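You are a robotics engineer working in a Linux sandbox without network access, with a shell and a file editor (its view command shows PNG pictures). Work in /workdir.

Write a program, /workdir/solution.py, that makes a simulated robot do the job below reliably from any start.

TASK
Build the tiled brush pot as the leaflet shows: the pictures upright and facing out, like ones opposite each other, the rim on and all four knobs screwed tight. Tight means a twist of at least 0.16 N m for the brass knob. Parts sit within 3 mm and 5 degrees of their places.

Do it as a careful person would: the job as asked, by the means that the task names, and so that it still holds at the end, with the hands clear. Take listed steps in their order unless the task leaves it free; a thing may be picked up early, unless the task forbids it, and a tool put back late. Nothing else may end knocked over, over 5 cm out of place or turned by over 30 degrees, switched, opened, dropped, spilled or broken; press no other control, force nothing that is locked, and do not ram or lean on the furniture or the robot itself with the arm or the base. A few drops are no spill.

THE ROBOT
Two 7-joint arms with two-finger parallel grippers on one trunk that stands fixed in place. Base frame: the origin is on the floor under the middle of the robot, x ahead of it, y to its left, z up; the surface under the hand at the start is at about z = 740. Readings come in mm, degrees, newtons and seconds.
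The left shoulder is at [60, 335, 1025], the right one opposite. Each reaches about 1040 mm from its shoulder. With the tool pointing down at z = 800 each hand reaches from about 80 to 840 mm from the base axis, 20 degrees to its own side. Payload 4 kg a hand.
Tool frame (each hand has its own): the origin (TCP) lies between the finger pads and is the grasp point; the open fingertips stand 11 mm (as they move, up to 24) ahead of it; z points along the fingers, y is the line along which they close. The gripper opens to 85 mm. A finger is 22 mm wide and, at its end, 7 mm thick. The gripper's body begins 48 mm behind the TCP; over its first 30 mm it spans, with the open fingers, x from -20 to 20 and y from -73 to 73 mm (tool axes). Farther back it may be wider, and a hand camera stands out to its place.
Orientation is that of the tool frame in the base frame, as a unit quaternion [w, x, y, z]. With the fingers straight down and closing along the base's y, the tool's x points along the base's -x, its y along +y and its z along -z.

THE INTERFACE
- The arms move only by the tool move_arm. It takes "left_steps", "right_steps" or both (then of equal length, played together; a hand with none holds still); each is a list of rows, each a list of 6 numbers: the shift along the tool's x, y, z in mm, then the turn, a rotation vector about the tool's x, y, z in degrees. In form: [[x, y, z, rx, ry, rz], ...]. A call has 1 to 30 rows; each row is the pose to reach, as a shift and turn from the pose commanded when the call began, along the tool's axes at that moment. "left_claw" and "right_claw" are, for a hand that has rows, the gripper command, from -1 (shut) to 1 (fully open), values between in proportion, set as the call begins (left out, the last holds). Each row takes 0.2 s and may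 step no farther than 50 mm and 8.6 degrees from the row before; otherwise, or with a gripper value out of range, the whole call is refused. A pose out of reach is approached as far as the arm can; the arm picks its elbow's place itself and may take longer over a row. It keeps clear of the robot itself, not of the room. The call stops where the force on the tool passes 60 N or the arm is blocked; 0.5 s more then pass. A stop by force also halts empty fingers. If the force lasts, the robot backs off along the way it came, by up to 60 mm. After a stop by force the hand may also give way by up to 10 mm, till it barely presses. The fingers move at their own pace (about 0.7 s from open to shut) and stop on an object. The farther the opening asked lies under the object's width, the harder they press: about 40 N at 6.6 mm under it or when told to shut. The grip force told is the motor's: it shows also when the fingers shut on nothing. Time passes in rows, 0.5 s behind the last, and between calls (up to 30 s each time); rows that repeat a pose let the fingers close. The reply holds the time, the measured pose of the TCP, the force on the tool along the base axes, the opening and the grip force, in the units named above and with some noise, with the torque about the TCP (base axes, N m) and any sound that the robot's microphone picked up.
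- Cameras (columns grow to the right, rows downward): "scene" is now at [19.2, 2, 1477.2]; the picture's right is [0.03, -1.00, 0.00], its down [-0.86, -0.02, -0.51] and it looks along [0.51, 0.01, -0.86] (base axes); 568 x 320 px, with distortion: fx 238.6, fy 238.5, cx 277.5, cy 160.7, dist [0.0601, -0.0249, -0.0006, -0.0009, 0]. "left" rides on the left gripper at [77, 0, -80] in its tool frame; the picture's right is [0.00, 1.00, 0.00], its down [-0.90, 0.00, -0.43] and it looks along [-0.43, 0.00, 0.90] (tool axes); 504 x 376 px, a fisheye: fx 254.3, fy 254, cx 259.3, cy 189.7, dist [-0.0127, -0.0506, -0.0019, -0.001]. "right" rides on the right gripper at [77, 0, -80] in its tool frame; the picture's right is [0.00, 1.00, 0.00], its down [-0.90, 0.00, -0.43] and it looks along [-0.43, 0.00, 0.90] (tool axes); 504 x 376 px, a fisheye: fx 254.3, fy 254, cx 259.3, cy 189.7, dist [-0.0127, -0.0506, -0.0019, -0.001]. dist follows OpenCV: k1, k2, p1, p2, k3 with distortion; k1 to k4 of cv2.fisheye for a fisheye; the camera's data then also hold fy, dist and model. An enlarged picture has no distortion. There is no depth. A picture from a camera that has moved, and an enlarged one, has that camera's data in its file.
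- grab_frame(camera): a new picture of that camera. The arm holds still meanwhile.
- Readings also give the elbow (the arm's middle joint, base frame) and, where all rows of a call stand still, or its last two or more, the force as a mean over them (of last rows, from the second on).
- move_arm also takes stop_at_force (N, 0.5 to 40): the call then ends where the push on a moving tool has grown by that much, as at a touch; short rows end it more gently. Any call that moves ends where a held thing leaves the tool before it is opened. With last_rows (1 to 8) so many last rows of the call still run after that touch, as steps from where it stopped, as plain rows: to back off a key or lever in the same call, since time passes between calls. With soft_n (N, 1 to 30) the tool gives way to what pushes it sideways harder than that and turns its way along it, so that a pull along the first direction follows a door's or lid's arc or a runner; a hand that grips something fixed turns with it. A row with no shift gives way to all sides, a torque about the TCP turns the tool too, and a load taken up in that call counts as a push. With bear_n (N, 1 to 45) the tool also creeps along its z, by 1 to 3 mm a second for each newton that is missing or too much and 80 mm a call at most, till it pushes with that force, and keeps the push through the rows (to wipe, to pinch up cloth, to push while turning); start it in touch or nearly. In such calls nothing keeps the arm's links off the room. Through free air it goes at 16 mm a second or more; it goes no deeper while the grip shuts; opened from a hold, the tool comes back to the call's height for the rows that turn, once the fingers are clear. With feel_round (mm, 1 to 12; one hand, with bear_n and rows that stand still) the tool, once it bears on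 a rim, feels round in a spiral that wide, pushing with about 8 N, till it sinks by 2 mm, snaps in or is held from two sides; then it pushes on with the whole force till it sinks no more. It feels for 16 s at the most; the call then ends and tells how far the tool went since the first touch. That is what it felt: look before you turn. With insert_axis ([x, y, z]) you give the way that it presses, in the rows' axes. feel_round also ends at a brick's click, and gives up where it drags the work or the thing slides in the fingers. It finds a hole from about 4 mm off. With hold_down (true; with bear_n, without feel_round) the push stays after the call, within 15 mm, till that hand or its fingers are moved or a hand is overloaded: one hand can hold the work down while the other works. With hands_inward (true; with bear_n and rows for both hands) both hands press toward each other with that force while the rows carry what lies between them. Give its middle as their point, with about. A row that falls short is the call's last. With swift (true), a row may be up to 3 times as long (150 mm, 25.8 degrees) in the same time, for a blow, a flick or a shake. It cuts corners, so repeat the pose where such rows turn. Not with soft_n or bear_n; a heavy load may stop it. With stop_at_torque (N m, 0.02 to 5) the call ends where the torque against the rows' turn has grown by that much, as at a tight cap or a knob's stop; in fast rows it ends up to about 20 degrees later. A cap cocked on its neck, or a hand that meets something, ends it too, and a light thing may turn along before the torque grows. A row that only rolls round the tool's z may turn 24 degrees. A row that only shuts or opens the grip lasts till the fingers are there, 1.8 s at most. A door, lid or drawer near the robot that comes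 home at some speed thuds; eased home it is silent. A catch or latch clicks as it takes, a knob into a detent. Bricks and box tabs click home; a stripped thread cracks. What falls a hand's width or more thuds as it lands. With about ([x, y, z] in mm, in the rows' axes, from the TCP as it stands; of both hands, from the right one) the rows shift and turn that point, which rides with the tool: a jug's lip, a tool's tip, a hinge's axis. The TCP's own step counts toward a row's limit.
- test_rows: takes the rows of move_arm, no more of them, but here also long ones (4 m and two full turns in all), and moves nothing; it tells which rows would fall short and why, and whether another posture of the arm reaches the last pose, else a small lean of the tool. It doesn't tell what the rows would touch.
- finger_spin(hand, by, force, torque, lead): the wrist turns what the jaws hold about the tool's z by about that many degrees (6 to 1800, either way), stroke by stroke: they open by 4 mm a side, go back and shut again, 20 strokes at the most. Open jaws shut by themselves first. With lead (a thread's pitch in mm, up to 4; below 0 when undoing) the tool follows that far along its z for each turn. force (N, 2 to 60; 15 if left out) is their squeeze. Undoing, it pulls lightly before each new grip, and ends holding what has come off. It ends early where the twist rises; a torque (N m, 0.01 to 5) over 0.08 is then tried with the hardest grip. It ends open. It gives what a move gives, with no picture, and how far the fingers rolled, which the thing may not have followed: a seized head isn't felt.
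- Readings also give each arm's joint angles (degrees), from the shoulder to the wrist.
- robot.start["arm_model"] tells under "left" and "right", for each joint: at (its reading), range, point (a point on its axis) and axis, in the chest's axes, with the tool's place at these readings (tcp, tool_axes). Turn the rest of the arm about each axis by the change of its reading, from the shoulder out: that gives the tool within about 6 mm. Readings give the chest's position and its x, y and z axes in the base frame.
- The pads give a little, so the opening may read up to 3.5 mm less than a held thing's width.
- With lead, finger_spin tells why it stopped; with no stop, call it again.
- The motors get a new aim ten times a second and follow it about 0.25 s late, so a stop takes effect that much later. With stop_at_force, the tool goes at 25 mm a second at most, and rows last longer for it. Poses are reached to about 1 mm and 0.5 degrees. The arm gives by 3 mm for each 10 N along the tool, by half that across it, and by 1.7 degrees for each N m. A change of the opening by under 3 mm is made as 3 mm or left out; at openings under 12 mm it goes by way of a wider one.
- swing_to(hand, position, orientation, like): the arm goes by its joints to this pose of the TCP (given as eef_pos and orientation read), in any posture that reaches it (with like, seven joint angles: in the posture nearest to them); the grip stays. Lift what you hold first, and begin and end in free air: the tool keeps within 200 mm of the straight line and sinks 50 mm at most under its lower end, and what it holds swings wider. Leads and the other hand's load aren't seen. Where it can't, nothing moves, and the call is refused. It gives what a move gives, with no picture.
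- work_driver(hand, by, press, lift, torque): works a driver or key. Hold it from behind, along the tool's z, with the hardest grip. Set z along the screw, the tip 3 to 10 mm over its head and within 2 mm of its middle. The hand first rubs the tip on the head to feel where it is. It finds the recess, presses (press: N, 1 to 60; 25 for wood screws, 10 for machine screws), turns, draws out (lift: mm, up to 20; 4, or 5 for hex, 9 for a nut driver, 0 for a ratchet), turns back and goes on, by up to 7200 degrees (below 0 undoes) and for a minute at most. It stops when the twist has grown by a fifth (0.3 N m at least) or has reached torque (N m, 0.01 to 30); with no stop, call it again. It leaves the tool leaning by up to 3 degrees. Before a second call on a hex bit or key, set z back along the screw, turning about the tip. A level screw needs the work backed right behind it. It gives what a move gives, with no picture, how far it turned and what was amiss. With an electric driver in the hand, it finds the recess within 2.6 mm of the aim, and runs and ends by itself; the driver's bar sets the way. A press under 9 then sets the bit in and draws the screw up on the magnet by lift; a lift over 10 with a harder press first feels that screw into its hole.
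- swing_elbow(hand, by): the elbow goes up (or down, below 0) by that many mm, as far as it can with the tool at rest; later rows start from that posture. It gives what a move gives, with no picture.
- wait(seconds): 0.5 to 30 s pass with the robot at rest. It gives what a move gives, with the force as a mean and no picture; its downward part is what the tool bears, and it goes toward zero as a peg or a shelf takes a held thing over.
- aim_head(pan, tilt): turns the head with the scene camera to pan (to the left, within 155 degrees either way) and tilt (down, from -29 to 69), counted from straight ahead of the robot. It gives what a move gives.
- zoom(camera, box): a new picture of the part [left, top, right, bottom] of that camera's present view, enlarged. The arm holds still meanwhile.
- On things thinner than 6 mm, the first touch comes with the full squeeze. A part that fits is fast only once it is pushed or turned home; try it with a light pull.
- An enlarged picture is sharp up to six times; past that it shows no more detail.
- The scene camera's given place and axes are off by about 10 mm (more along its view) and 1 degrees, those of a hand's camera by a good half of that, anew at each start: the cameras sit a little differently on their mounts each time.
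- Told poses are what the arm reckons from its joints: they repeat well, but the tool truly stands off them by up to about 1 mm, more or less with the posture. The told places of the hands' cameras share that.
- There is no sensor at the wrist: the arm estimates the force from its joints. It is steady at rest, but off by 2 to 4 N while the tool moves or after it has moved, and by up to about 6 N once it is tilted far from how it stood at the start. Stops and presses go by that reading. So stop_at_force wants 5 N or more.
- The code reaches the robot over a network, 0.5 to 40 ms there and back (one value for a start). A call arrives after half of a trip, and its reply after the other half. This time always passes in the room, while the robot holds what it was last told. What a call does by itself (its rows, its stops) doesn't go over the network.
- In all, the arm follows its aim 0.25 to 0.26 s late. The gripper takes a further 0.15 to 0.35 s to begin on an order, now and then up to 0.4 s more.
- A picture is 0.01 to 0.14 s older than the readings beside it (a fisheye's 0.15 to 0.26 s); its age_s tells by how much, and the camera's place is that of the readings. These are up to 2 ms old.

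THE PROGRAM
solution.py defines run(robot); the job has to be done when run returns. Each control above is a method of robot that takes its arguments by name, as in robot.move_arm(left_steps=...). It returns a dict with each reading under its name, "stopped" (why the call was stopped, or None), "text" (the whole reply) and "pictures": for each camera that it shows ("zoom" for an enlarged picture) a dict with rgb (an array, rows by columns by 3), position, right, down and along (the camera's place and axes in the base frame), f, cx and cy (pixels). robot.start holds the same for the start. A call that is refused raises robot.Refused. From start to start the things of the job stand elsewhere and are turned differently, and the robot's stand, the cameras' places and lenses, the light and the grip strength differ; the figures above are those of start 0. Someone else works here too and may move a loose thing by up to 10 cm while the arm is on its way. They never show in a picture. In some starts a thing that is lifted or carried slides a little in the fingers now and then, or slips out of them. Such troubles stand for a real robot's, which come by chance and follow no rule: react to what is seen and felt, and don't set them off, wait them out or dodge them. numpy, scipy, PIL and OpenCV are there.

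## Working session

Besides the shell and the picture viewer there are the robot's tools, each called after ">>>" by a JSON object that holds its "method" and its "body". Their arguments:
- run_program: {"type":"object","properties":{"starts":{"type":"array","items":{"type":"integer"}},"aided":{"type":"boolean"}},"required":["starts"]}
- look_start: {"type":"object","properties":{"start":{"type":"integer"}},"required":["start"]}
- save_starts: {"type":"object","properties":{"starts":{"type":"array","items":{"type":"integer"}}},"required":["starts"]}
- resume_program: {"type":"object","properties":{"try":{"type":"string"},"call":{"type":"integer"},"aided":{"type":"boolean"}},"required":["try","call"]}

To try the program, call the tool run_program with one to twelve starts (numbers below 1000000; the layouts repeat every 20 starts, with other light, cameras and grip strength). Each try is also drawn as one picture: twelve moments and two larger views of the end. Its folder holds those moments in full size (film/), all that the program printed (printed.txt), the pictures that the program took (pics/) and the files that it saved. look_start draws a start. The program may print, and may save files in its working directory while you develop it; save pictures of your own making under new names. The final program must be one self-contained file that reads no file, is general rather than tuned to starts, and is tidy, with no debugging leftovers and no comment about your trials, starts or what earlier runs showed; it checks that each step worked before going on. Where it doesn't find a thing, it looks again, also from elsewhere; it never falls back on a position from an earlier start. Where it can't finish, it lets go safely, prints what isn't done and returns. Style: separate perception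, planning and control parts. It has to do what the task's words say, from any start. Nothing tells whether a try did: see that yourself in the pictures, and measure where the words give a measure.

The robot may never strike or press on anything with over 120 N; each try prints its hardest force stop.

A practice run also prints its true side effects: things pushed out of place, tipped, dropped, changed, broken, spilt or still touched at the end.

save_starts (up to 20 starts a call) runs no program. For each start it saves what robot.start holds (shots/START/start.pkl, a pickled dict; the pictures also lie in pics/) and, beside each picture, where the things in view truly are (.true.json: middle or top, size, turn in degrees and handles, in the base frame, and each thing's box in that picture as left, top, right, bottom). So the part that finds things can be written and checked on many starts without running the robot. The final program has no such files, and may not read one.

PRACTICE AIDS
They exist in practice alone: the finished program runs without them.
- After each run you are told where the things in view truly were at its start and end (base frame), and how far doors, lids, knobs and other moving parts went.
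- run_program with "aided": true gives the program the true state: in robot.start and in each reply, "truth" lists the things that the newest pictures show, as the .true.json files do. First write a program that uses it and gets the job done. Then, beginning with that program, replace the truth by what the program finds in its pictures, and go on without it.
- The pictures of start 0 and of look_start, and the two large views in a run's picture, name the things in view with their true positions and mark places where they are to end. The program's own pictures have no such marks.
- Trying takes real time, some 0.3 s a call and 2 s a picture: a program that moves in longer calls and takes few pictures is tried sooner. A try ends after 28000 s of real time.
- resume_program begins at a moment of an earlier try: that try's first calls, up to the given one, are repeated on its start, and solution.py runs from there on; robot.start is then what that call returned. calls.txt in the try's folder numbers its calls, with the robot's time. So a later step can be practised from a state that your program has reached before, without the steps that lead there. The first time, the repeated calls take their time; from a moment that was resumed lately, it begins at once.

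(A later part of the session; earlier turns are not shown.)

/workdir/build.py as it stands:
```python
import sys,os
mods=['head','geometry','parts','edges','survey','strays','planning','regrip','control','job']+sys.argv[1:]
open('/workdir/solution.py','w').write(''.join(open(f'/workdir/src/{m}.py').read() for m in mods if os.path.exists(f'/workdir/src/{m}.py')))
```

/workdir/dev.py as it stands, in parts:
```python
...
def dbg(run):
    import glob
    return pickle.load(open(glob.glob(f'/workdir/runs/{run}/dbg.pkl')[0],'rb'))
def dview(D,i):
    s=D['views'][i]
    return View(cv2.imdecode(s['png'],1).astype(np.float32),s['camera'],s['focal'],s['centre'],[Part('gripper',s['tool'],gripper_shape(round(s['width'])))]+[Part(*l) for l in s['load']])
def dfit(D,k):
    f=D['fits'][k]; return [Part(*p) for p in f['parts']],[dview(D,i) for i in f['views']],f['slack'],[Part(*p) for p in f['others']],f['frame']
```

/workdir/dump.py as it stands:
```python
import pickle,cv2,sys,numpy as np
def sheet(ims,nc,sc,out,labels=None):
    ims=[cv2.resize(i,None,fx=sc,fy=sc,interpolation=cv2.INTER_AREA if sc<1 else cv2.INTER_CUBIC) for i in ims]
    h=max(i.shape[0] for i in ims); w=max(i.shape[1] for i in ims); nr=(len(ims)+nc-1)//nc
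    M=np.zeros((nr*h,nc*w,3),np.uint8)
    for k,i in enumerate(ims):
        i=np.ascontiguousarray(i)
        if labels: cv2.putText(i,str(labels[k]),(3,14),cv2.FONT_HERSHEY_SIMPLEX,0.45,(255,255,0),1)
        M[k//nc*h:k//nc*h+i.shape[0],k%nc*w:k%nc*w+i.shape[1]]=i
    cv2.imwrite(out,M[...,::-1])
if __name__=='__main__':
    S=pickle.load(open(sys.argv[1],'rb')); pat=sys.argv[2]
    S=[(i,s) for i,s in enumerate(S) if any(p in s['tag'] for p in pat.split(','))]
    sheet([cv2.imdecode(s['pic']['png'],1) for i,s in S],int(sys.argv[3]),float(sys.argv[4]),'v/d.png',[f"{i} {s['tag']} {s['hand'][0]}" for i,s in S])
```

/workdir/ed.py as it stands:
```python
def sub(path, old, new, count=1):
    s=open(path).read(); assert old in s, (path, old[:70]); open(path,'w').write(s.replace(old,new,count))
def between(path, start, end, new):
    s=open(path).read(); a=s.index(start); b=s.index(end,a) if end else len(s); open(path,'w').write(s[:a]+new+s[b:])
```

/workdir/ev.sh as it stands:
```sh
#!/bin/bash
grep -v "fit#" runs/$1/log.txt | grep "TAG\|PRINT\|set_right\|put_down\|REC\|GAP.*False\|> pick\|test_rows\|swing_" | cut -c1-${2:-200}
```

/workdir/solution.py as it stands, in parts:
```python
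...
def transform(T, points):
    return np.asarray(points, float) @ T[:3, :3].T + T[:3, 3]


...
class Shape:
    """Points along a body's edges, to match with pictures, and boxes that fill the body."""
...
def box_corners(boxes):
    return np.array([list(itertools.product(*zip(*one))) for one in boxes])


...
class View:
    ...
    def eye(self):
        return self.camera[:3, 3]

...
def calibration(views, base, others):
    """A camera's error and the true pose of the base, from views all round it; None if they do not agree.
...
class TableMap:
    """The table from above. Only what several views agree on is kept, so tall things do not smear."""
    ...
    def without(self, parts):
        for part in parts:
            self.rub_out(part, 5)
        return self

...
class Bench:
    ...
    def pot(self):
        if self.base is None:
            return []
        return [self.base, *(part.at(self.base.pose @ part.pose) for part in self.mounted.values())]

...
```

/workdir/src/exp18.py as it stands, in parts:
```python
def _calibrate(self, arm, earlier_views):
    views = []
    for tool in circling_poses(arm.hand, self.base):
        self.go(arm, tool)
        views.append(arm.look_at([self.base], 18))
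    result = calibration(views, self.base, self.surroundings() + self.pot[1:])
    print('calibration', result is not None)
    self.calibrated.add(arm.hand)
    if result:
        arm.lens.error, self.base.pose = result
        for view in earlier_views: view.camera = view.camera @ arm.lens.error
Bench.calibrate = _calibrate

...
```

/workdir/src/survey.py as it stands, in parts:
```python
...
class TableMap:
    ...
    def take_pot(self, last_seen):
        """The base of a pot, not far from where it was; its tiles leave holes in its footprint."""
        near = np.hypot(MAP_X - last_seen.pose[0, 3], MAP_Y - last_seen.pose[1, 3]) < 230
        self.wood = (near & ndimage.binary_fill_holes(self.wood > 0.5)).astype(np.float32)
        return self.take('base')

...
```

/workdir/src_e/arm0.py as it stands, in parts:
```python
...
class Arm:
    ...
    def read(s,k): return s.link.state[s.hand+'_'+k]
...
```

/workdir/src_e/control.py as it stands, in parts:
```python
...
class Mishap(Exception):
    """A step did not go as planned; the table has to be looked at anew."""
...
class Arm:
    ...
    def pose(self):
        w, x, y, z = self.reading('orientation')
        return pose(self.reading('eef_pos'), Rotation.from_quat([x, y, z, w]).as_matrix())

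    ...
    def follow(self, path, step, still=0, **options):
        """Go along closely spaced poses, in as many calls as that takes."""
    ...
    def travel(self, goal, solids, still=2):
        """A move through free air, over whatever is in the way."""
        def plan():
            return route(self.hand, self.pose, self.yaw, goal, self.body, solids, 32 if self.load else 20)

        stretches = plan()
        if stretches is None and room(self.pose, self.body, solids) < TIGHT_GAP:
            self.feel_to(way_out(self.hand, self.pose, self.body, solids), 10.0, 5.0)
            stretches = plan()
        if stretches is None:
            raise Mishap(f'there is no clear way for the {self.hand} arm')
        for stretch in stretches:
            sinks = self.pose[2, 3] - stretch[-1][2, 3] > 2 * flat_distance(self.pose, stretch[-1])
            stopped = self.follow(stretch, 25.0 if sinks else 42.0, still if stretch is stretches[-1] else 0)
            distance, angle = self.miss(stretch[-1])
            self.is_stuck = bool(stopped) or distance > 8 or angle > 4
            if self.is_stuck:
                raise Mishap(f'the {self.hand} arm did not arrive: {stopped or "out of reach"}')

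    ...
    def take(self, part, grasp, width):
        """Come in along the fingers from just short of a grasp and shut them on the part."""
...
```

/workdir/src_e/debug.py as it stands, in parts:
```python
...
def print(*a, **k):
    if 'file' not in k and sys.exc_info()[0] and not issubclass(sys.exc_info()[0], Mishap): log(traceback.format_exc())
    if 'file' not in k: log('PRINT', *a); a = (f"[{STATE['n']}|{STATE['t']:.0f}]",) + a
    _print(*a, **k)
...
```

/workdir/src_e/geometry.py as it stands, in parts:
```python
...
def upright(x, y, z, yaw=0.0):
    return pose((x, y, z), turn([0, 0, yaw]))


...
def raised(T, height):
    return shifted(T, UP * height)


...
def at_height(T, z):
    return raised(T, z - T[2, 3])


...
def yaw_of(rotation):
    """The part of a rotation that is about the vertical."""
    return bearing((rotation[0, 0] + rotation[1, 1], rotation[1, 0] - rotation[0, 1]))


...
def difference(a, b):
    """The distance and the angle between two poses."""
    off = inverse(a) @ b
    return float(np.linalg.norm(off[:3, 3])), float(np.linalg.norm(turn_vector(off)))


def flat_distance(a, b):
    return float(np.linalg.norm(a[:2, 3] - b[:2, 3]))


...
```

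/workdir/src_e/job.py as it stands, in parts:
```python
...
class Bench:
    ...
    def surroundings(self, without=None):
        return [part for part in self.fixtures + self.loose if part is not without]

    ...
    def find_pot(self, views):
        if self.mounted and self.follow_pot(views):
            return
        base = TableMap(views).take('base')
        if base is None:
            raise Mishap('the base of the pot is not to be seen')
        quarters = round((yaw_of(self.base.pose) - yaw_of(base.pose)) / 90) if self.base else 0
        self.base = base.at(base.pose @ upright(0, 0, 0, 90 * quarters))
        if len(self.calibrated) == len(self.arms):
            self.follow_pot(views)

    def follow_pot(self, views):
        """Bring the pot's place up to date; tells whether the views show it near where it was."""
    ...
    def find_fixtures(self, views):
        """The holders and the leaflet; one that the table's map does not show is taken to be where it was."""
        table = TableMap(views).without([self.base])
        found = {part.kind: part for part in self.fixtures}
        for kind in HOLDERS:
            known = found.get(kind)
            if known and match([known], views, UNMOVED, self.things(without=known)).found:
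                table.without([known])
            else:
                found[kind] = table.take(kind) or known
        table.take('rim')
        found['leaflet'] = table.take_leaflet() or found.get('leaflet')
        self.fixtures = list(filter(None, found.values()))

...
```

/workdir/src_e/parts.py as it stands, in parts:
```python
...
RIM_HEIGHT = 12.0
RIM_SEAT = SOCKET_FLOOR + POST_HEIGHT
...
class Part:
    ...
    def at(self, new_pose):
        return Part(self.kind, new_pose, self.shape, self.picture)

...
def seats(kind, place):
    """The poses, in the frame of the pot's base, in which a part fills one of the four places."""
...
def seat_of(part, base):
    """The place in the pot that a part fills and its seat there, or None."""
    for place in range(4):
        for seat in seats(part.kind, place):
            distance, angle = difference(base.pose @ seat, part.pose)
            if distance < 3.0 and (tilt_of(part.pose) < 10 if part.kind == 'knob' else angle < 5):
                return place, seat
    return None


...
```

```bash
cd /workdir && python - <<'EOF'
from ed import sub
sub('src/job.py','''        base = TableMap(views).take('base')
        if base is None:
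            raise Mishap('the base of the pot is not to be seen')
        quarters = round((yaw_of(self.base.pose) - yaw_of(base.pose)) / 90) if self.base else 0
        self.base = base.at(base.pose @ upright(0, 0, 0, 90 * quarters))
        if len(self.calibrated) == len(self.arms):
            self.follow_pot(views)
''','''        table = TableMap(views)
        base = table.without(self.surroundings()).take_pot(self.base) if self.mounted else table.take('base')
        if base is None:
            raise Mishap('the base of the pot is not to be seen')
        quarters = round((yaw_of(self.base.pose) - yaw_of(base.pose)) / 90) if self.base else 0
        self.base = base.at(base.pose @ upright(0, 0, 0, 90 * quarters))
        if len(self.calibrated) == len(self.arms) and not self.follow_pot(views) and self.mounted:
            raise Mishap('the pot is not to be made out')
''')
sub('src/parts.py','''    """The place in the pot that a part fills and its seat there, or None."""
    for place in range(4):
        for seat in seats(part.kind, place):
            distance, angle = difference(base.pose @ seat, part.pose)
''','''    """The place in the pot that a part fills and its seat there, or None; a knob may be screwed down from its seat."""
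    for place in range(4):
        for seat in seats(part.kind, place):
            if part.kind == 'knob':
                seat = at_height(seat, np.clip(part.pose[2, 3] - base.pose[2, 3], RIM_SEAT + RIM_HEIGHT, seat[2, 3]))
            distance, angle = difference(base.pose @ seat, part.pose)
''')
sub('src/control.py','''        """A move through free air, over whatever is in the way."""
''','''        """A move through free air, over whatever is in the way; a wary one if the last fell short."""
''')
sub('src/control.py','''        for stretch in stretches:
            sinks = self.pose[2, 3] - stretch[-1][2, 3] > 2 * flat_distance(self.pose, stretch[-1])
            stopped = self.follow(stretch, 25.0 if sinks else 42.0, still if stretch is stretches[-1] else 0)
''','''        care = {'stop_at_force': 20.0} if self.is_stuck else {}
        for stretch in stretches:
            sinks = self.pose[2, 3] - stretch[-1][2, 3] > 2 * flat_distance(self.pose, stretch[-1])
            stopped = self.follow(stretch, 25.0 if sinks else 42.0, still if stretch is stretches[-1] else 0, **care)
''')
EOF
grep -n "def at_height" -A4 src/geometry.py; grep -n "seat_of" src/*.py | grep -v exp
python build.py && python -c "import ast;ast.parse(open('solution.py').read())" && awk 'length>130' solution.py | wc -l; wc -l solution.py; python -m pyflakes solution.py 2>&1 | head
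cat > t82.py <<'EOF'
from dev import *
exec(open('src/control.py').read()); exec(open('src/job.py').read())
base=Part('base',upright(551,67,740,-97))
for dz in (3.5,2,0,-3,-6,-8,-10):
    k=Part('knob',raised(base.pose@seats('knob',2)[3],dz)@upright(0.8,0.5,0,7)); r=seat_of(k,base); print(dz, r and (r[0], r[1][:3,3]))
D=dbg('058_start114'); views=[dview(D,i) for i in range(8)]
b=TableMap(views).take_pot(base); print(b.pose[:3,3], yaw_of(b.pose))
for run,ids,k in (('042_start74',range(144,148),479),('042_start76',range(126,130),None)):
    D=dbg(run); views=[dview(D,i) for i in ids]
    k=k or next(i for i,f in enumerate(D['fits']) if f['views']==list(ids))
    parts,_,_,others,_=dfit(D,k)
    b=TableMap(views).without(others).take_pot(parts[0]); print(run,parts[0].pose[:3,3],yaw_of(parts[0].pose),'->',b and (b.pose[:3,3], yaw_of(b.pose)),[ (t['centre'],t['yaw'],t['tilt']) for t in D['views'][ids[0]]['truth'] if t['name']=='pot base'])
EOF
python t82.py
```

```text
67:def at_height(T, z):
68-    return raised(T, z - T[2, 3])
69-
70-
71-def wrap(angle, period=360.0):
src/job.py:210:        place, seat = seat_of(part, self.base) or (None, None)
src/job.py:439:            if clearness < 0.25 or seat_of(seen, bench.base) is None:
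src/parts.py:241:def seat_of(part, base):
0
2606 solution.py
python3.13: No module named pyflakes
3.5 None
2 (2, array([ 45.,  45., 135.]))
0 (2, array([ 45.,  45., 135.]))
-3 (2, array([ 45.,  45., 132.]))
-6 (2, array([ 45.,  45., 129.]))
-8 (2, array([ 45.,  45., 129.]))
-10 None
[554.  64. 740.] 84.0
042_start74 [549.18  25.25 740.93] 84.65544216128175 -> (array([514.,  32., 740.]), 81.0) [([524.0, 30.0, 817.0], -98.0, 8)]
042_start76 [511.25  97.25 741.13] 1.2403965661166116 -> (array([486., 100., 740.]), 84.0) [([485.0, 101.0, 809.0], 177.0, 0)]
```

```bash
cd /workdir && cp solution.py final_f.py && rm -rf src_f && cp -r src src_f && python - <<'EOF'
from ed import sub
sub('src/exp18.py','''    result = calibration(views, self.base, self.surroundings() + self.pot[1:])
    print('calibration', result is not None)
    self.calibrated.add(arm.hand)
    if result:
        arm.lens.error, self.base.pose = result
        for view in earlier_views: view.camera = view.camera @ arm.lens.error
''','''    ps = [self.base.at(np.eye(4)), *self.mounted.values()]
    cat = np.concatenate
    boxes = cat([np.stack([c.min(1), c.max(1)], 1) for c in (transform(p.pose, box_corners(p.shape.boxes)) for p in ps)])
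    shape = Shape(cat([transform(p.pose, p.shape.points) for p in ps]), cat([p.shape.tangents @ p.pose[:3, :3].T for p in ps]),
                  cat([p.shape.faces @ p.pose[:3, :3].T for p in ps]), cat([p.shape.sharp for p in ps]), boxes)
    result = calibration(views, Part('base', self.base.pose, shape), self.surroundings())
    print('calibration', result is not None)
    if result is None: raise SystemError('calibration failed')
    self.calibrated.add(arm.hand)
    arm.lens.error, self.base.pose = result
    for view in earlier_views: view.camera = view.camera @ arm.lens.error
''')
EOF
cat > t83.py <<'EOF'
from dev import *
base=Part('base',upright(554,64,740,-96))
ps=[base.at(np.eye(4))]
for i in range(4): ps+= [Part('post',seats('post',i)[0]),Part('tile',seats('tile',i)[0])]
ps+=[Part('rim',seats('rim',0)[0])]+[Part('knob',at_height(seats('knob',i)[0],129)) for i in (1,2,3)]
cat=np.concatenate
boxes = cat([np.stack([c.min(1), c.max(1)], 1) for c in (transform(p.pose, box_corners(p.shape.boxes)) for p in ps)])
shape = Shape(cat([transform(p.pose, p.shape.points) for p in ps]), cat([p.shape.tangents @ p.pose[:3, :3].T for p in ps]),cat([p.shape.faces @ p.pose[:3, :3].T for p in ps]), cat([p.shape.sharp for p in ps]), boxes)
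D=dbg('058_start114')
print([(i,v['hand'],v['tool'][:3,3]) for i,v in enumerate(D['views'][:20])])
print([(t['name'],t['centre'],t['yaw']) for t in D['views'][0]['truth']])
EOF
python t83.py
```

```text
[(0, 'left', array([ 442.1,  424.5, 1084.6])), (1, 'left', array([ 611.8,  373.3, 1085.3])), (2, 'left', array([ 591.3,  105.1, 1085.7])), (3, 'left', array([ 432.1,  103.9, 1085.1])), (4, 'right', array([ 442.3, -335.4, 1085.7])), (5, 'right', array([ 612.5, -287.1, 1084.1])), (6, 'right', array([ 592.6,  -15. , 1084.4])), (7, 'right', array([ 432.1,  -16. , 1085.3])), (8, 'right', array([ 718.1, -190.3,  945.5])), (9, 'right', array([ 712.4, -164.6,  944.4])), (10, 'right', array([ 813.1, -165.3,  943.8])), (11, 'right', array([ 715.8, -181.9,  946.4])), (12, 'right', array([ 763.3, -190. ,  944.6])), (13, 'left', array([616.6, -45.9, 945.4])), (14, 'left', array([603.5, -63.3, 944.6])), (15, 'left', array([ 706.6, -112.2,  945.4])), (16, 'left', array([612. , -51.5, 944.7])), (17, 'left', array([654.3, -69.3, 944.9])), (18, 'left', array([506.8, 175.4, 955. ])), (19, 'left', array([519.9, -31. , 955. ]))]
[('pot base', [552.0, 64.0, 809.0], -97.0), ('grooved post', [602.0, 103.0, 804.0], 174.0), ('tall fish tile', [557.0, 108.0, 807.0], 173.0), ('grooved post', [512.0, 114.0, 804.0], -97.0), ('tall flower tile', [597.0, 58.0, 807.0], 83.0), ('grooved post', [502.0, 24.0, 804.0], -7.0), ('tall fish tile', [547.0, 19.0, 807.0], -6.0), ('grooved post', [592.0, 14.0, 804.0], 83.0), ('tall flower tile', [507.0, 69.0, 807.0], -97.0), ('square rim', [552.0, 64.0, 863.0], -97.0), ('brass knob', [602.0, 104.0, 878.0], 139.0), ('brass knob', [592.0, 14.0, 878.0], -130.0), ('brass knob', [466.0, 184.0, 762.0], 159.0), ('brass knob', [502.0, 24.0, 878.0], 171.0), ('unfired yellow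 dish', [471.0, 590.0, 750.0], -95.0), ('unfired yellow dish', [384.0, 590.0, 750.0], -83.0)]
```

```bash
cd /workdir && python build.py debug exp18 && python -c "import ast;ast.parse(open('solution.py').read())"
```

```text
(no output)
```

>>> {"method": "resume_program", "body": {"try": "056_start114", "call": 849, "aided": true}}

```text
start 114: the program ran to its end; ended at 2371 s after 242 calls; force stops 0; side effects: none; picture: runs/059_start114/film.png
truly, at the start (base frame, mm): pot base middle [551.0, 63.0, 809.0], turned -99.0 degrees; grooved post middle [399.0, 201.0, 804.0], turned -94.0 degrees; tall fish tile middle [347.0, -231.0, 802.0], turned -90.0 degrees; grooved post middle [460.0, 197.0, 804.0], turned -4.0 degrees; tall flower tile middle [409.0, -231.0, 802.0], turned -90.0 degrees; grooved post middle [522.0, 193.0, 804.0], turned -94.0 degrees; tall fish tile middle [471.0, -231.0, 802.0], turned -90.0 degrees; grooved post middle [584.0, 189.0, 804.0], turned 176.0 degrees; tall flower tile middle [533.0, -231.0, 802.0], turned -90.0 degrees; square rim middle [569.0, 370.0, 746.0], turned -68.0 degrees; brass knob middle [681.0, 77.0, 749.0], turned 159.0 degrees; brass knob middle [558.0, -373.0, 749.0], turned -168.0 degrees; brass knob middle [446.0, 22.0, 749.0], turned 93.0 degrees; brass knob middle [658.0, -139.0, 749.0], turned -175.0 degrees; peg stand middle [491.0, 195.0, 757.0], turned -94.0 degrees; tile rack middle [440.0, -231.0, 759.0], turned -90.0 degrees
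truly, at the end (base frame, mm): pot base middle [552.0, 64.0, 809.0], turned -97.0 degrees; grooved post middle [602.0, 103.0, 804.0], turned 174.0 degrees; tall fish tile middle [557.0, 108.0, 807.0], turned 173.0 degrees; grooved post middle [512.0, 114.0, 804.0], turned -97.0 degrees; tall flower tile middle [597.0, 58.0, 807.0], turned 83.0 degrees; grooved post middle [502.0, 24.0, 804.0], turned -7.0 degrees; grooved post middle [592.0, 14.0, 804.0], turned 83.0 degrees; tall flower tile middle [507.0, 69.0, 807.0], turned -97.0 degrees; square rim middle [552.0, 64.0, 863.0], turned -97.0 degrees; brass knob middle [602.0, 104.0, 878.0], turned 139.0 degrees; brass knob middle [591.0, 14.0, 878.0], turned -130.0 degrees; brass knob middle [512.0, 114.0, 884.0], turned -133.0 degrees; brass knob middle [502.0, 25.0, 878.0], turned 171.0 degrees; unfired yellow dish middle [384.0, 590.0, 750.0], turned -83.0 degrees; unfired yellow dish middle [471.0, 590.0, 750.0], turned -95.0 degrees; unfired teal cup middle [469.0, 680.0, 762.0], turned -95.0 degrees
[28|1954] calibration True
[42|1986] calibration True
[97|2094] Looking again: the knob slipped out of the fingers.
[186|2268] Looking again: the knob is not where it was put.
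[240|2371] left [] [('stand', array([490.3, 196.2]), 86.13919463048444), ('rack', array([ 439.1, -229.6]), 89.96150681866753), ('leaflet', array([722., -14.]), 0.0)]
end t 2370.6 calls 240 pictures 67 cpu 84 MB 341
```

```bash
cd /workdir && python build.py && cmp solution.py final_f.py; ./ev.sh 059_start114 220
```

```text
[28|1954] PRINT calibration True
[42|1986] PRINT calibration True
[49|2003] REC knob None [465.6 185.  764.5] tilt 87 [18, 19, 20] | truth ('brass knob', [466.0, 184.0, 762.0], 88, 159.0)
[49|2003] > set_right knob None [465.6 185.  764.5] tilt 87
[52|2012]    ! test_rows ['right hand would fall short: row 5 (row 5: joint 4, 6 at its end (1 is at the shoulder); short by 5.0 mm and 0.0 degrees; another posture of the arm reaches the last pose']
[53|2012]    ! test_rows ['every row is in reach']
[61|2032] > put_down 
[63|2032]    ! test_rows ['every row is in reach']
[82|2061] REC knob None [486.5 402.2 753.8] tilt 86 [24, 25, 26] | truth ('brass knob', [487.0, 403.0, 750.0], 88, 144.0)
[82|2061] < put_down 
[82|2061] < set_right True
[82|2061] > set_right knob None [486.5 402.2 753.8] tilt 86
[85|2071]    ! test_rows ['every row is in reach']
[92|2089] > put_down 
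[94|2089]    ! test_rows ['every row is in reach']
[97|2094] PRINT Looking again: the knob slipped out of the fingers.
[99|2107]       swing_ l 0 {} [ 419.8  540.4 1084.7] F [ 0.7 -1.5  2.3] w 38.1 g 0.0 j [-38  14 -10  82   2  82 137] Mz -0.17  
[124|2150] REC knob None [504.8 520.5 752.8] tilt 158 [37, 38, 39] | truth ('brass knob', [506.0, 522.0, 750.0], 158, -148.0)
[124|2150] > set_right knob None [504.8 520.5 752.8] tilt 158
[127|2160]    ! test_rows ['every row is in reach']
[135|2187] > put_down 
[137|2187]    ! test_rows ['every row is in reach']
[155|2214] REC knob None [489.7 401.7 752.2] tilt 88 [43, 44, 45] | truth ('brass knob', [490.0, 403.0, 750.0], 88, -122.0)
[155|2214] < put_down 
[155|2214] < set_right True
[155|2214] > set_right knob None [489.7 401.7 752.2] tilt 88
[158|2225]    ! test_rows ['every row is in reach']
[165|2240] > put_down 
[167|2240]    ! test_rows ['every row is in reach']
[186|2268] REC None [49, 50, 51] | truth ('brass knob', [488.0, 400.0, 749.0], 0, -112.0)
[186|2268] PRINT Looking again: the knob is not where it was put.
[197|2294]       swing_ l 0 {} [ 420.   540.1 1085.2] F [-0.4  0.1  2.5] w 31.2 g 0.0 j [-36  14  -7  82   1  83 138] Mz -0.1  
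[215|2332] REC knob None [487.5 400.5 750.2] tilt 1 [60, 61, 62] | truth ('brass knob', [488.0, 400.0, 749.0], 0, -112.0)
[215|2332] > pick ('left', 'knob', array([487.4, 400.4, 740.9]), 0, 'tilt', 0)
[240|2371] PRINT left [] [('stand', array([490.3, 196.2]), 86.13919463048444), ('rack', array([ 439.1, -229.6]), 89.96150681866753), ('leaflet', array([722., -14.]), 0.0)]
```

View /workdir/runs/059_start114/film.png

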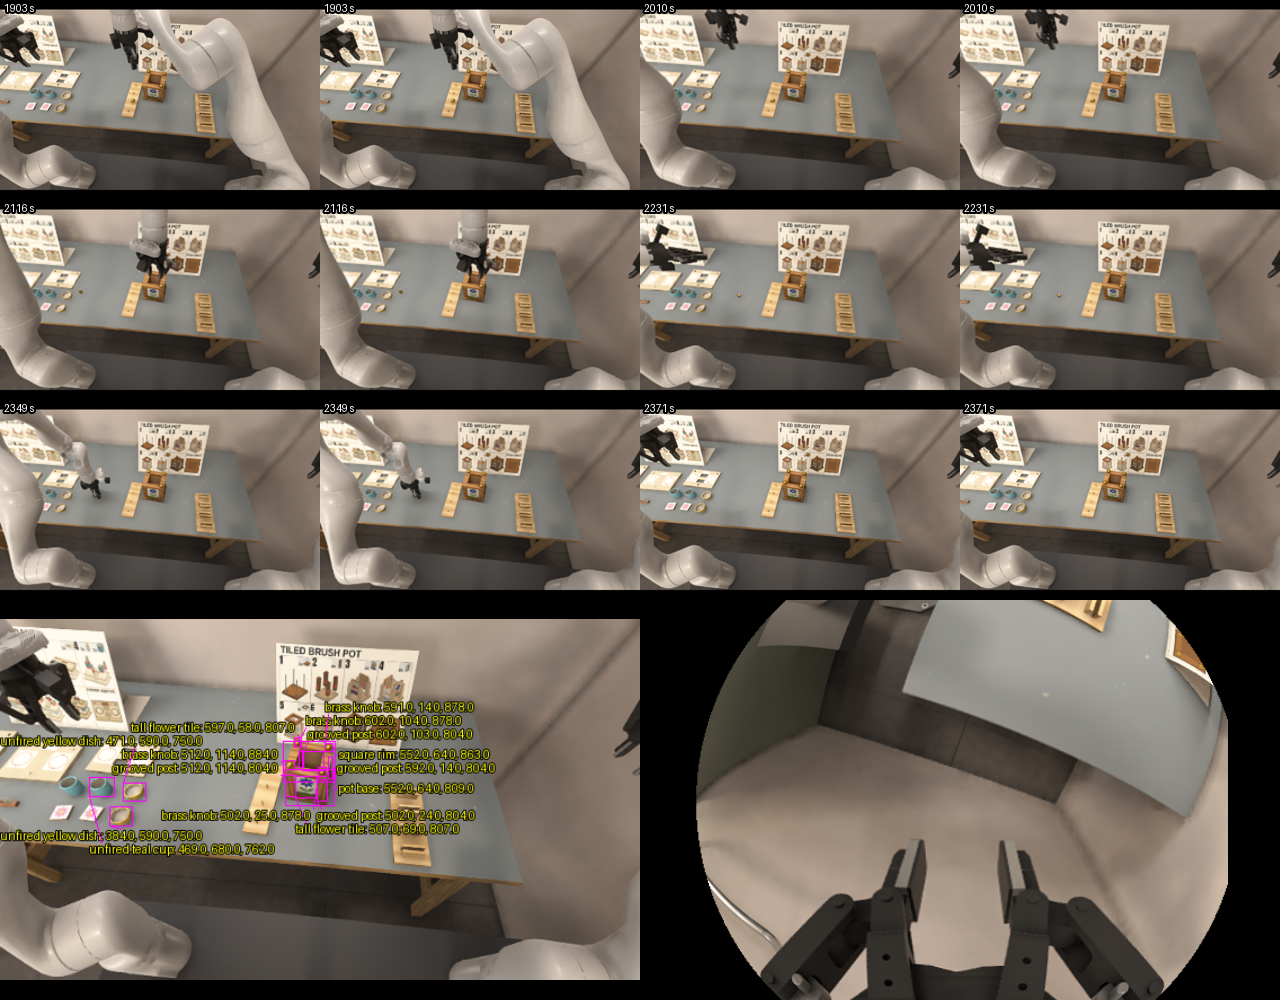

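>>> {"method": "run_program", "body": {"starts": [105,106,107,109,110]}}

```text
start 105: the program ran to its end; ended at 1932 s after 826 calls; force stops 0; side effects: none; picture: runs/060_start105/film.png
truly, at the start (base frame, mm): pot base middle [468.0, -141.0, 809.0], turned -176.0 degrees; grooved post middle [382.0, 62.0, 804.0], turned -111.0 degrees; tall fish tile middle [426.0, -306.0, 802.0], turned -89.0 degrees; grooved post middle [441.0, 41.0, 804.0], turned -21.0 degrees; tall flower tile middle [488.0, -305.0, 802.0], turned -89.0 degrees; grooved post middle [499.0, 19.0, 804.0], turned -111.0 degrees; tall fish tile middle [550.0, -304.0, 802.0], turned -89.0 degrees; grooved post middle [557.0, -3.0, 804.0], turned 159.0 degrees; tall flower tile middle [612.0, -303.0, 802.0], turned -89.0 degrees; square rim middle [432.0, 276.0, 746.0], turned -37.0 degrees; brass knob middle [551.0, -480.0, 749.0], turned 73.0 degrees; brass knob middle [578.0, -431.0, 749.0], turned -154.0 degrees; brass knob middle [447.0, -509.0, 749.0], turned 159.0 degrees; brass knob middle [667.0, -458.0, 749.0], turned 129.0 degrees; tile rack middle [519.0, -305.0, 759.0], turned -89.0 degrees; peg stand middle [470.0, 30.0, 757.0], turned -111.0 degrees
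truly, at the end (base frame, mm): pot base middle [466.0, -144.0, 809.0], turned -176.0 degrees; grooved post middle [508.0, -96.0, 804.0], turned -176.0 degrees; tall fish tile middle [512.0, -141.0, 807.0], turned 94.0 degrees; grooved post middle [425.0, -192.0, 804.0], turned 4.0 degrees; tall flower tile middle [463.0, -99.0, 807.0], turned -176.0 degrees; grooved post middle [419.0, -102.0, 804.0], turned -86.0 degrees; tall fish tile middle [422.0, -146.0, 807.0], turned -86.0 degrees; grooved post middle [515.0, -185.0, 804.0], turned 94.0 degrees; tall flower tile middle [470.0, -189.0, 807.0], turned 4.0 degrees; square rim middle [467.0, -143.0, 863.0], turned -85.0 degrees; brass knob middle [425.0, -192.0, 878.0], turned 93.0 degrees; brass knob middle [508.0, -95.0, 878.0], turned -145.0 degrees; brass knob middle [418.0, -102.0, 878.0], turned -139.0 degrees; brass knob middle [515.0, -185.0, 878.0], turned 149.0 degrees; unfired teal cup middle [469.0, 580.0, 762.0], turned -95.0 degrees; unfired yellow dish middle [384.0, 490.0, 750.0], turned -83.0 degrees
The pot is built; its knobs bore twists of [0.26, 0.26, 0.26, 0.3] N m.

start 106: the program ran to its end; ended at 1986 s after 799 calls; force stops 0; side effects: none; picture: runs/060_start106/film.png
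truly, at the start (base frame, mm): pot base middle [507.0, 83.0, 809.0], turned 172.0 degrees; grooved post middle [367.0, 316.0, 804.0], turned -122.0 degrees; tall fish tile middle [425.0, -122.0, 802.0], turned -98.0 degrees; grooved post middle [419.0, 283.0, 804.0], turned -32.0 degrees; tall flower tile middle [487.0, -131.0, 802.0], turned -98.0 degrees; grooved post middle [472.0, 251.0, 804.0], turned -122.0 degrees; tall fish tile middle [548.0, -140.0, 802.0], turned -98.0 degrees; grooved post middle [525.0, 218.0, 804.0], turned 148.0 degrees; tall flower tile middle [609.0, -149.0, 802.0], turned -98.0 degrees; square rim middle [655.0, 428.0, 746.0], turned -87.0 degrees; brass knob middle [481.0, -20.0, 749.0], turned -178.0 degrees; brass knob middle [624.0, -325.0, 749.0], turned -12.0 degrees; brass knob middle [680.0, -184.0, 749.0], turned -63.0 degrees; brass knob middle [354.0, -182.0, 749.0], turned 109.0 degrees; peg stand middle [446.0, 267.0, 757.0], turned -122.0 degrees; tile rack middle [517.0, -135.0, 759.0], turned -98.0 degrees
truly, at the end (base frame, mm): pot base middle [509.0, 87.0, 809.0], turned 173.0 degrees; grooved post middle [560.0, 126.0, 804.0], turned 172.0 degrees; tall fish tile middle [515.0, 131.0, 807.0], turned 172.0 degrees; grooved post middle [458.0, 48.0, 804.0], turned -8.0 degrees; tall flower tile middle [553.0, 81.0, 807.0], turned 82.0 degrees; grooved post middle [471.0, 138.0, 804.0], turned -98.0 degrees; tall fish tile middle [503.0, 42.0, 807.0], turned -8.0 degrees; grooved post middle [548.0, 36.0, 804.0], turned 82.0 degrees; tall flower tile middle [465.0, 94.0, 807.0], turned -98.0 degrees; square rim middle [509.0, 87.0, 863.0], turned -98.0 degrees; brass knob middle [470.0, 138.0, 878.0],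 turned 164.0 degrees; brass knob middle [548.0, 37.0, 878.0], turned -9.0 degrees; brass knob middle [458.0, 48.0, 878.0], turned -44.0 degrees; brass knob middle [559.0, 126.0, 878.0], turned 110.0 degrees; unfired yellow dish middle [384.0, 640.0, 750.0], turned -83.0 degrees; unfired yellow dish middle [471.0, 640.0, 750.0], turned -95.0 degrees
The pot is built; its knobs bore twists of [0.3, 0.3, 0.3, 0.3] N m.

start 107: the program ran to its end; ended at 2046 s after 859 calls; force stops 0; side effects: none; picture: runs/060_start107/film.png
truly, at the start (base frame, mm): pot base middle [523.0, -19.0, 809.0], turned -7.0 degrees; grooved post middle [372.0, 270.0, 804.0], turned -114.0 degrees; tall fish tile middle [471.0, -223.0, 802.0], turned -91.0 degrees; grooved post middle [428.0, 245.0, 804.0], turned -24.0 degrees; tall flower tile middle [533.0, -224.0, 802.0], turned -91.0 degrees; grooved post middle [485.0, 219.0, 804.0], turned -114.0 degrees; tall fish tile middle [595.0, -225.0, 802.0], turned -91.0 degrees; grooved post middle [542.0, 194.0, 804.0], turned 156.0 degrees; tall flower tile middle [657.0, -225.0, 802.0], turned -91.0 degrees; square rim middle [583.0, 412.0, 746.0], turned 160.0 degrees; brass knob middle [636.0, -328.0, 749.0], turned 133.0 degrees; brass knob middle [403.0, -276.0, 749.0], turned -176.0 degrees; brass knob middle [404.0, -77.0, 749.0], turned 55.0 degrees; brass knob middle [782.0, -395.0, 749.0], turned 108.0 degrees; tile rack middle [564.0, -224.0, 759.0], turned -91.0 degrees; peg stand middle [457.0, 232.0, 757.0], turned -114.0 degrees
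truly, at the end (base frame, mm): pot base middle [519.0, -22.0, 809.0], turned -11.0 degrees; grooved post middle [572.0, 14.0, 804.0], turned 170.0 degrees; tall fish tile middle [563.0, -30.0, 807.0], turned 79.0 degrees; grooved post middle [466.0, -58.0, 804.0], turned -11.0 degrees; tall flower tile middle [528.0, 22.0, 807.0], turned 169.0 degrees; grooved post middle [483.0, 31.0, 804.0], turned -101.0 degrees; tall fish tile middle [475.0, -13.0, 807.0], turned -101.0 degrees; grooved post middle [555.0, -75.0, 804.0], turned 80.0 degrees; tall flower tile middle [511.0, -66.0, 807.0], turned -11.0 degrees; square rim middle [520.0, -22.0, 863.0], turned 79.0 degrees; brass knob middle [484.0, 30.0, 878.0], turned 167.0 degrees; brass knob middle [555.0, -75.0, 878.0], turned -165.0 degrees; brass knob middle [467.0, -58.0, 878.0], turned 71.0 degrees; brass knob middle [572.0, 13.0, 878.0], turned 133.0 degrees; unfired yellow dish middle [384.0, 590.0, 750.0], turned -83.0 degrees; unfired yellow dish middle [471.0, 590.0, 750.0], turned -95.0 degrees
Looking again: the knob is not where it was.
The pot is built; its knobs bore twists of [0.3, 0.3, 0.3, 0.3] N m.

start 109: the program ran to its end; ended at 1982 s after 841 calls; force stops 0; side effects: none; picture: runs/060_start109/film.png
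truly, at the start (base frame, mm): pot base middle [540.0, -100.0, 809.0], turned -70.0 degrees; grooved post middle [528.0, 92.0, 804.0], turned -70.0 degrees; tall fish tile middle [433.0, -272.0, 802.0], turned -92.0 degrees; grooved post middle [586.0, 113.0, 804.0], turned 20.0 degrees; tall flower tile middle [495.0, -275.0, 802.0], turned -92.0 degrees; grooved post middle [645.0, 134.0, 804.0], turned -70.0 degrees; tall fish tile middle [557.0, -277.0, 802.0], turned -92.0 degrees; grooved post middle [703.0, 155.0, 804.0], turned -160.0 degrees; tall flower tile middle [619.0, -279.0, 802.0], turned -92.0 degrees; square rim middle [478.0, 340.0, 746.0], turned 13.0 degrees; brass knob middle [455.0, -419.0, 749.0], turned -94.0 degrees; brass knob middle [653.0, -389.0, 749.0], turned -149.0 degrees; brass knob middle [618.0, -471.0, 749.0], turned 42.0 degrees; brass knob middle [386.0, -505.0, 749.0], turned 51.0 degrees; tile rack middle [526.0, -276.0, 759.0], turned -92.0 degrees; peg stand middle [616.0, 123.0, 757.0], turned -70.0 degrees
truly, at the end (base frame, mm): pot base middle [541.0, -96.0, 809.0], turned -68.0 degrees; grooved post middle [516.0, -155.0, 804.0], turned 22.0 degrees; tall fish tile middle [583.0, -80.0, 807.0], turned 112.0 degrees; grooved post middle [600.0, -121.0, 804.0], turned 112.0 degrees; tall flower tile middle [525.0, -55.0, 807.0], turned -159.0 degrees; grooved post middle [566.0, -38.0, 804.0], turned -158.0 degrees; tall fish tile middle [499.0, -112.0, 807.0], turned -68.0 degrees; grooved post middle [482.0, -71.0, 804.0], turned -68.0 degrees; tall flower tile middle [559.0, -138.0, 807.0], turned 22.0 degrees; square rim middle [540.0, -97.0, 863.0], turned -68.0 degrees; brass knob middle [600.0, -121.0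, 878.0], turned -98.0 degrees; brass knob middle [482.0, -72.0, 878.0], turned -133.0 degrees; brass knob middle [516.0, -155.0, 878.0], turned 79.0 degrees; brass knob middle [566.0, -38.0, 878.0], turned 83.0 degrees; unfired yellow dish middle [434.0, 490.0, 750.0], turned -83.0 degrees; unfired teal cup middle [519.0, 580.0, 762.0], turned -95.0 degrees
The pot is built; its knobs bore twists of [0.3, 0.3, 0.3, 0.3] N m.

start 110: the program ran to its end; ended at 1950 s after 815 calls; force stops 0; side effects: none; picture: runs/060_start110/film.png
truly, at the start (base frame, mm): pot base middle [479.0, 34.0, 809.0], turned -175.0 degrees; grooved post middle [439.0, 175.0, 804.0], turned -93.0 degrees; tall fish tile middle [473.0, -198.0, 802.0], turned -104.0 degrees; grooved post middle [501.0, 172.0, 804.0], turned -3.0 degrees; tall flower tile middle [533.0, -213.0, 802.0], turned -104.0 degrees; grooved post middle [562.0, 168.0, 804.0], turned -93.0 degrees; tall fish tile middle [594.0, -228.0, 802.0], turned -104.0 degrees; grooved post middle [624.0, 165.0, 804.0], turned 177.0 degrees; tall flower tile middle [654.0, -243.0, 802.0], turned -104.0 degrees; square rim middle [528.0, 371.0, 746.0], turned -93.0 degrees; brass knob middle [525.0, -356.0, 749.0], turned -6.0 degrees; brass knob middle [461.0, -101.0, 749.0], turned -5.0 degrees; brass knob middle [688.0, -414.0, 749.0], turned -39.0 degrees; brass knob middle [605.0, -519.0, 749.0], turned 21.0 degrees; peg stand middle [531.0, 170.0, 757.0], turned -93.0 degrees; tile rack middle [564.0, -220.0, 759.0], turned -104.0 degrees
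truly, at the end (base frame, mm): pot base middle [480.0, 36.0, 809.0], turned 177.0 degrees; grooved post middle [522.0, -12.0, 804.0], turned 87.0 degrees; tall fish tile middle [435.0, 39.0, 807.0], turned -93.0 degrees; grooved post middle [432.0, -7.0, 804.0], turned -4.0 degrees; tall flower tile middle [483.0, 80.0, 807.0], turned 176.0 degrees; grooved post middle [438.0, 84.0, 804.0], turned -94.0 degrees; tall fish tile middle [525.0, 32.0, 807.0], turned 86.0 degrees; grooved post middle [527.0, 78.0, 804.0], turned 176.0 degrees; tall flower tile middle [477.0, -10.0, 807.0], turned -4.0 degrees; square rim middle [480.0, 36.0, 863.0], turned 176.0 degrees; brass knob middle [522.0, -12.0, 878.0], turned -6.0 degrees; brass knob middle [527.0, 78.0, 878.0], turned -34.0 degrees; brass knob middle [438.0, 83.0, 878.0], turned -3.0 degrees; brass knob middle [432.0, -6.0, 878.0], turned 63.0 degrees; unfired yellow dish middle [384.0, 540.0, 750.0], turned -83.0 degrees; unfired yellow dish middle [471.0, 540.0, 750.0], turned -95.0 degrees
The pot is built; its knobs bore twists of [0.3, 0.26, 0.26, 0.26] N m.
```

```bash
cd /workdir && cat fl.py && python fl.py m.png 060_start105 060_start106 060_start107 060_start109 060_start110; ls runs/060_start105; cat meas.py | head -40
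```

```text
import sys,glob
from PIL import Image, ImageDraw
out,runs=sys.argv[1],sys.argv[2:]
W=480; tiles=[]
for r in runs:
    fs=sorted(glob.glob(f'runs/{r}/film/*.png'))
    for f in (fs[1],fs[-1]):
        im=Image.open(f).convert('RGB'); im=im.resize((W,int(im.height*W/im.width)))
        ImageDraw.Draw(im).text((4,4),r+' '+f.split('_')[-1],fill=(255,255,0)); tiles.append(im)
H=tiles[0].height; cols=4; M=Image.new('RGB',(W*cols,H*((len(tiles)+cols-1)//cols)))
for k,im in enumerate(tiles): M.paste(im,((k%cols)*W,(k//cols)*H))
M.save(out)
calls.txt
film
film.png
pics
printed.txt
solution.py
import pickle,numpy as np,cv2
from base_lib import *
S=pickle.load(open('runs/004_start1/shots.pkl','rb'))
def proj(pic,P):
    d=np.asarray(P,float)-pic['position']; z=d@pic['along']
    return np.stack([pic['cx']+pic['f']*(d@pic['right'])/z,pic['cy']+pic['f']*(d@pic['down'])/z],-1)
def rect(pic,c,yaw,half,n=800):
    g=np.linspace(-half,half,n); X,Y=np.meshgrid(g,-g)
    P=np.stack([X,Y,0*X],-1)@Rz(yaw).T+c
    u=proj(pic,P).astype(np.float32)
    im=cv2.remap(pic['rgb'],u[...,0],u[...,1],cv2.INTER_CUBIC)[...,::-1].copy()
    st=10 if half>30 else 2
    for t in np.arange(-int(half/st)*st,half+.1,st):
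        k=int(round((t+half)/(2*half)*(n-1)))
        im[k:k+1,::4]=(0,255,0); im[::4,k:k+1]=(0,255,0)
        cv2.putText(im,'%d'%t,(k,12),0,.4,(0,255,255)); cv2.putText(im,'%d'%-t,(0,k),0,.4,(0,255,255))
    return im
if __name__=='__main__':
    for i,s in enumerate(S): print(i,s['tag'],s['pic']['f'],s['pic']['position'],s['R'].T@(s['pic']['position']-s['p']), (np.array([s['pic'][k] for k in('right','down','along')])@s['R']).round(4).tolist())
    a=rect(S[2]['pic'],[530,-121,758],20,75); b=rect(S[6]['pic'],[389,37,857],15,20)
    c=rect(S[8]['pic'],[535,301,752],-101,75); d=rect(S[10]['pic'],[377,-300,851],-102,45)
    cv2.imwrite('v/a.png',np.vstack([np.hstack([a,b]),np.hstack([c,d])]))
```

View /workdir/m.png

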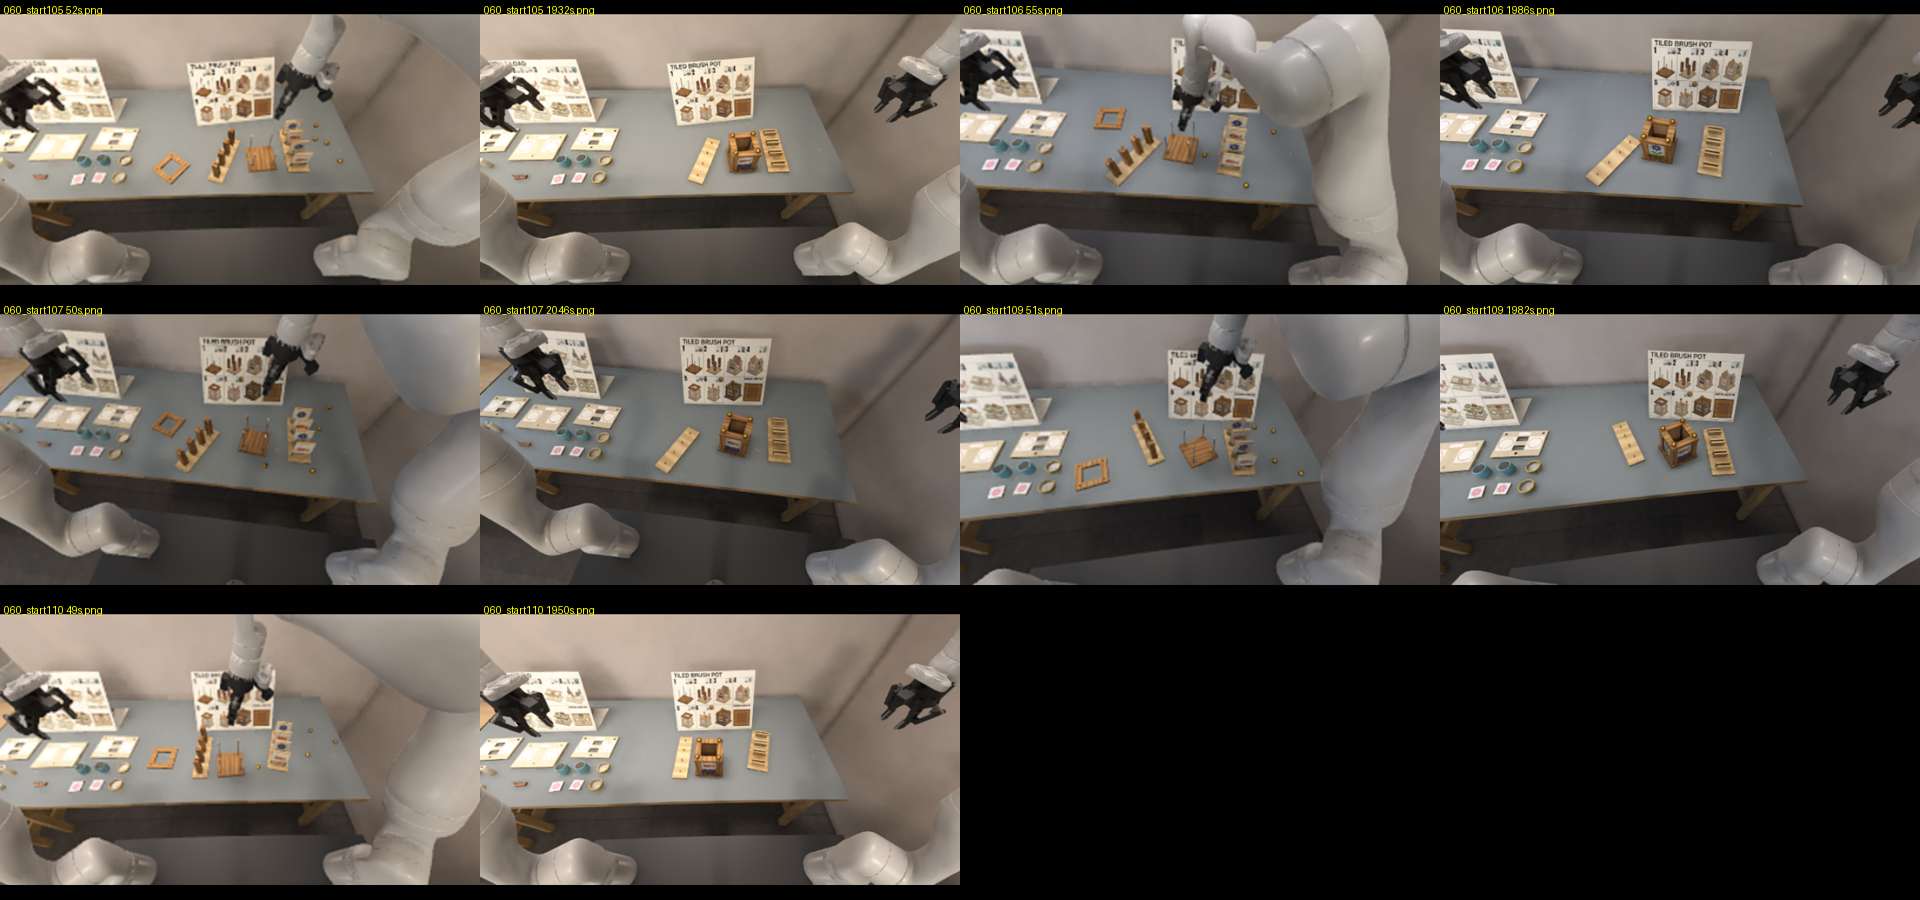

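```bash
cd /workdir && cat > chk.py <<'EOF'
import numpy as np
def check(name, base, posts, fish, flower, rim, knobs):
    bx,by,ba=base; c,s=np.cos(np.radians(ba)),np.sin(np.radians(ba))
    loc=lambda p:np.array([c*(p[0]-bx)+s*(p[1]-by),-s*(p[0]-bx)+c*(p[1]-by)])
    w=lambda a,per=360:(a+per/2)%per-per/2
    d,a=[],[]
    for p in posts:
        q=loc(p); d.append(np.linalg.norm(np.abs(q)-45)); a.append(w(p[2]-ba-(np.degrees(np.arctan2(*np.sign(q)[::-1]))+135)))
    for p in fish+flower:
        q=loc(p); o=round(np.degrees(np.arctan2(q[1],q[0]))/90)*90
        d.append(np.linalg.norm(q-45*np.array([np.cos(np.radians(o)),np.sin(np.radians(o))]))); a.append(w(p[2]-ba-o-90))
    d.append(np.linalg.norm(loc(rim))); a.append(w(rim[2]-ba,90))
    d+=[np.linalg.norm(np.abs(loc(k))-45) for k in knobs]
    opp=all(np.linalg.norm(loc(x[0])+loc(x[1]))<5 for x in (fish,flower))
    print(name,'max off mm %.1f'%max(d),'max deg %.0f'%max(np.abs(a)),'opposite',opp)
EOF
python - <<'EOF'
from chk import check
check(105,(466,-144,-176),[(508,-96,-176),(425,-192,4),(419,-102,-86),(515,-185,94)],[(512,-141,94),(422,-146,-86)],[(463,-99,-176),(470,-189,4)],(467,-143,-85),[(425,-192),(508,-95),(418,-102),(515,-185)])
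check(106,(509,87,173),[(560,126,172),(458,48,-8),(471,138,-98),(548,36,82)],[(515,131,172),(503,42,-8)],[(553,81,82),(465,94,-98)],(509,87,-98),[(470,138),(548,37),(458,48),(559,126)])
check(107,(519,-22,-11),[(572,14,170),(466,-58,-11),(483,31,-101),(555,-75,80)],[(563,-30,79),(475,-13,-101)],[(528,22,169),(511,-66,-11)],(520,-22,79),[(484,30),(555,-75),(467,-58),(572,13)])
check(109,(541,-96,-68),[(516,-155,22),(600,-121,112),(566,-38,-158),(482,-71,-68)],[(583,-80,112),(499,-112,-68)],[(525,-55,-159),(559,-138,22)],(540,-97,-68),[(600,-121),(482,-72),(516,-155),(566,-38)])
check(110,(480,36,177),[(522,-12,87),(432,-7,-4),(438,84,-94),(527,78,176)],[(435,39,-93),(525,32,86)],[(483,80,176),(477,-10,-4)],(480,36,176),[(522,-12),(527,78),(438,83),(432,-6)])
EOF
cmp solution.py final_f.py && echo same
```

```text
105 max off mm 1.4 max deg 1 opposite True
106 max off mm 1.7 max deg 1 opposite True
107 max off mm 1.0 max deg 1 opposite True
109 max off mm 1.4 max deg 1 opposite True
110 max off mm 1.6 max deg 1 opposite True
same
```

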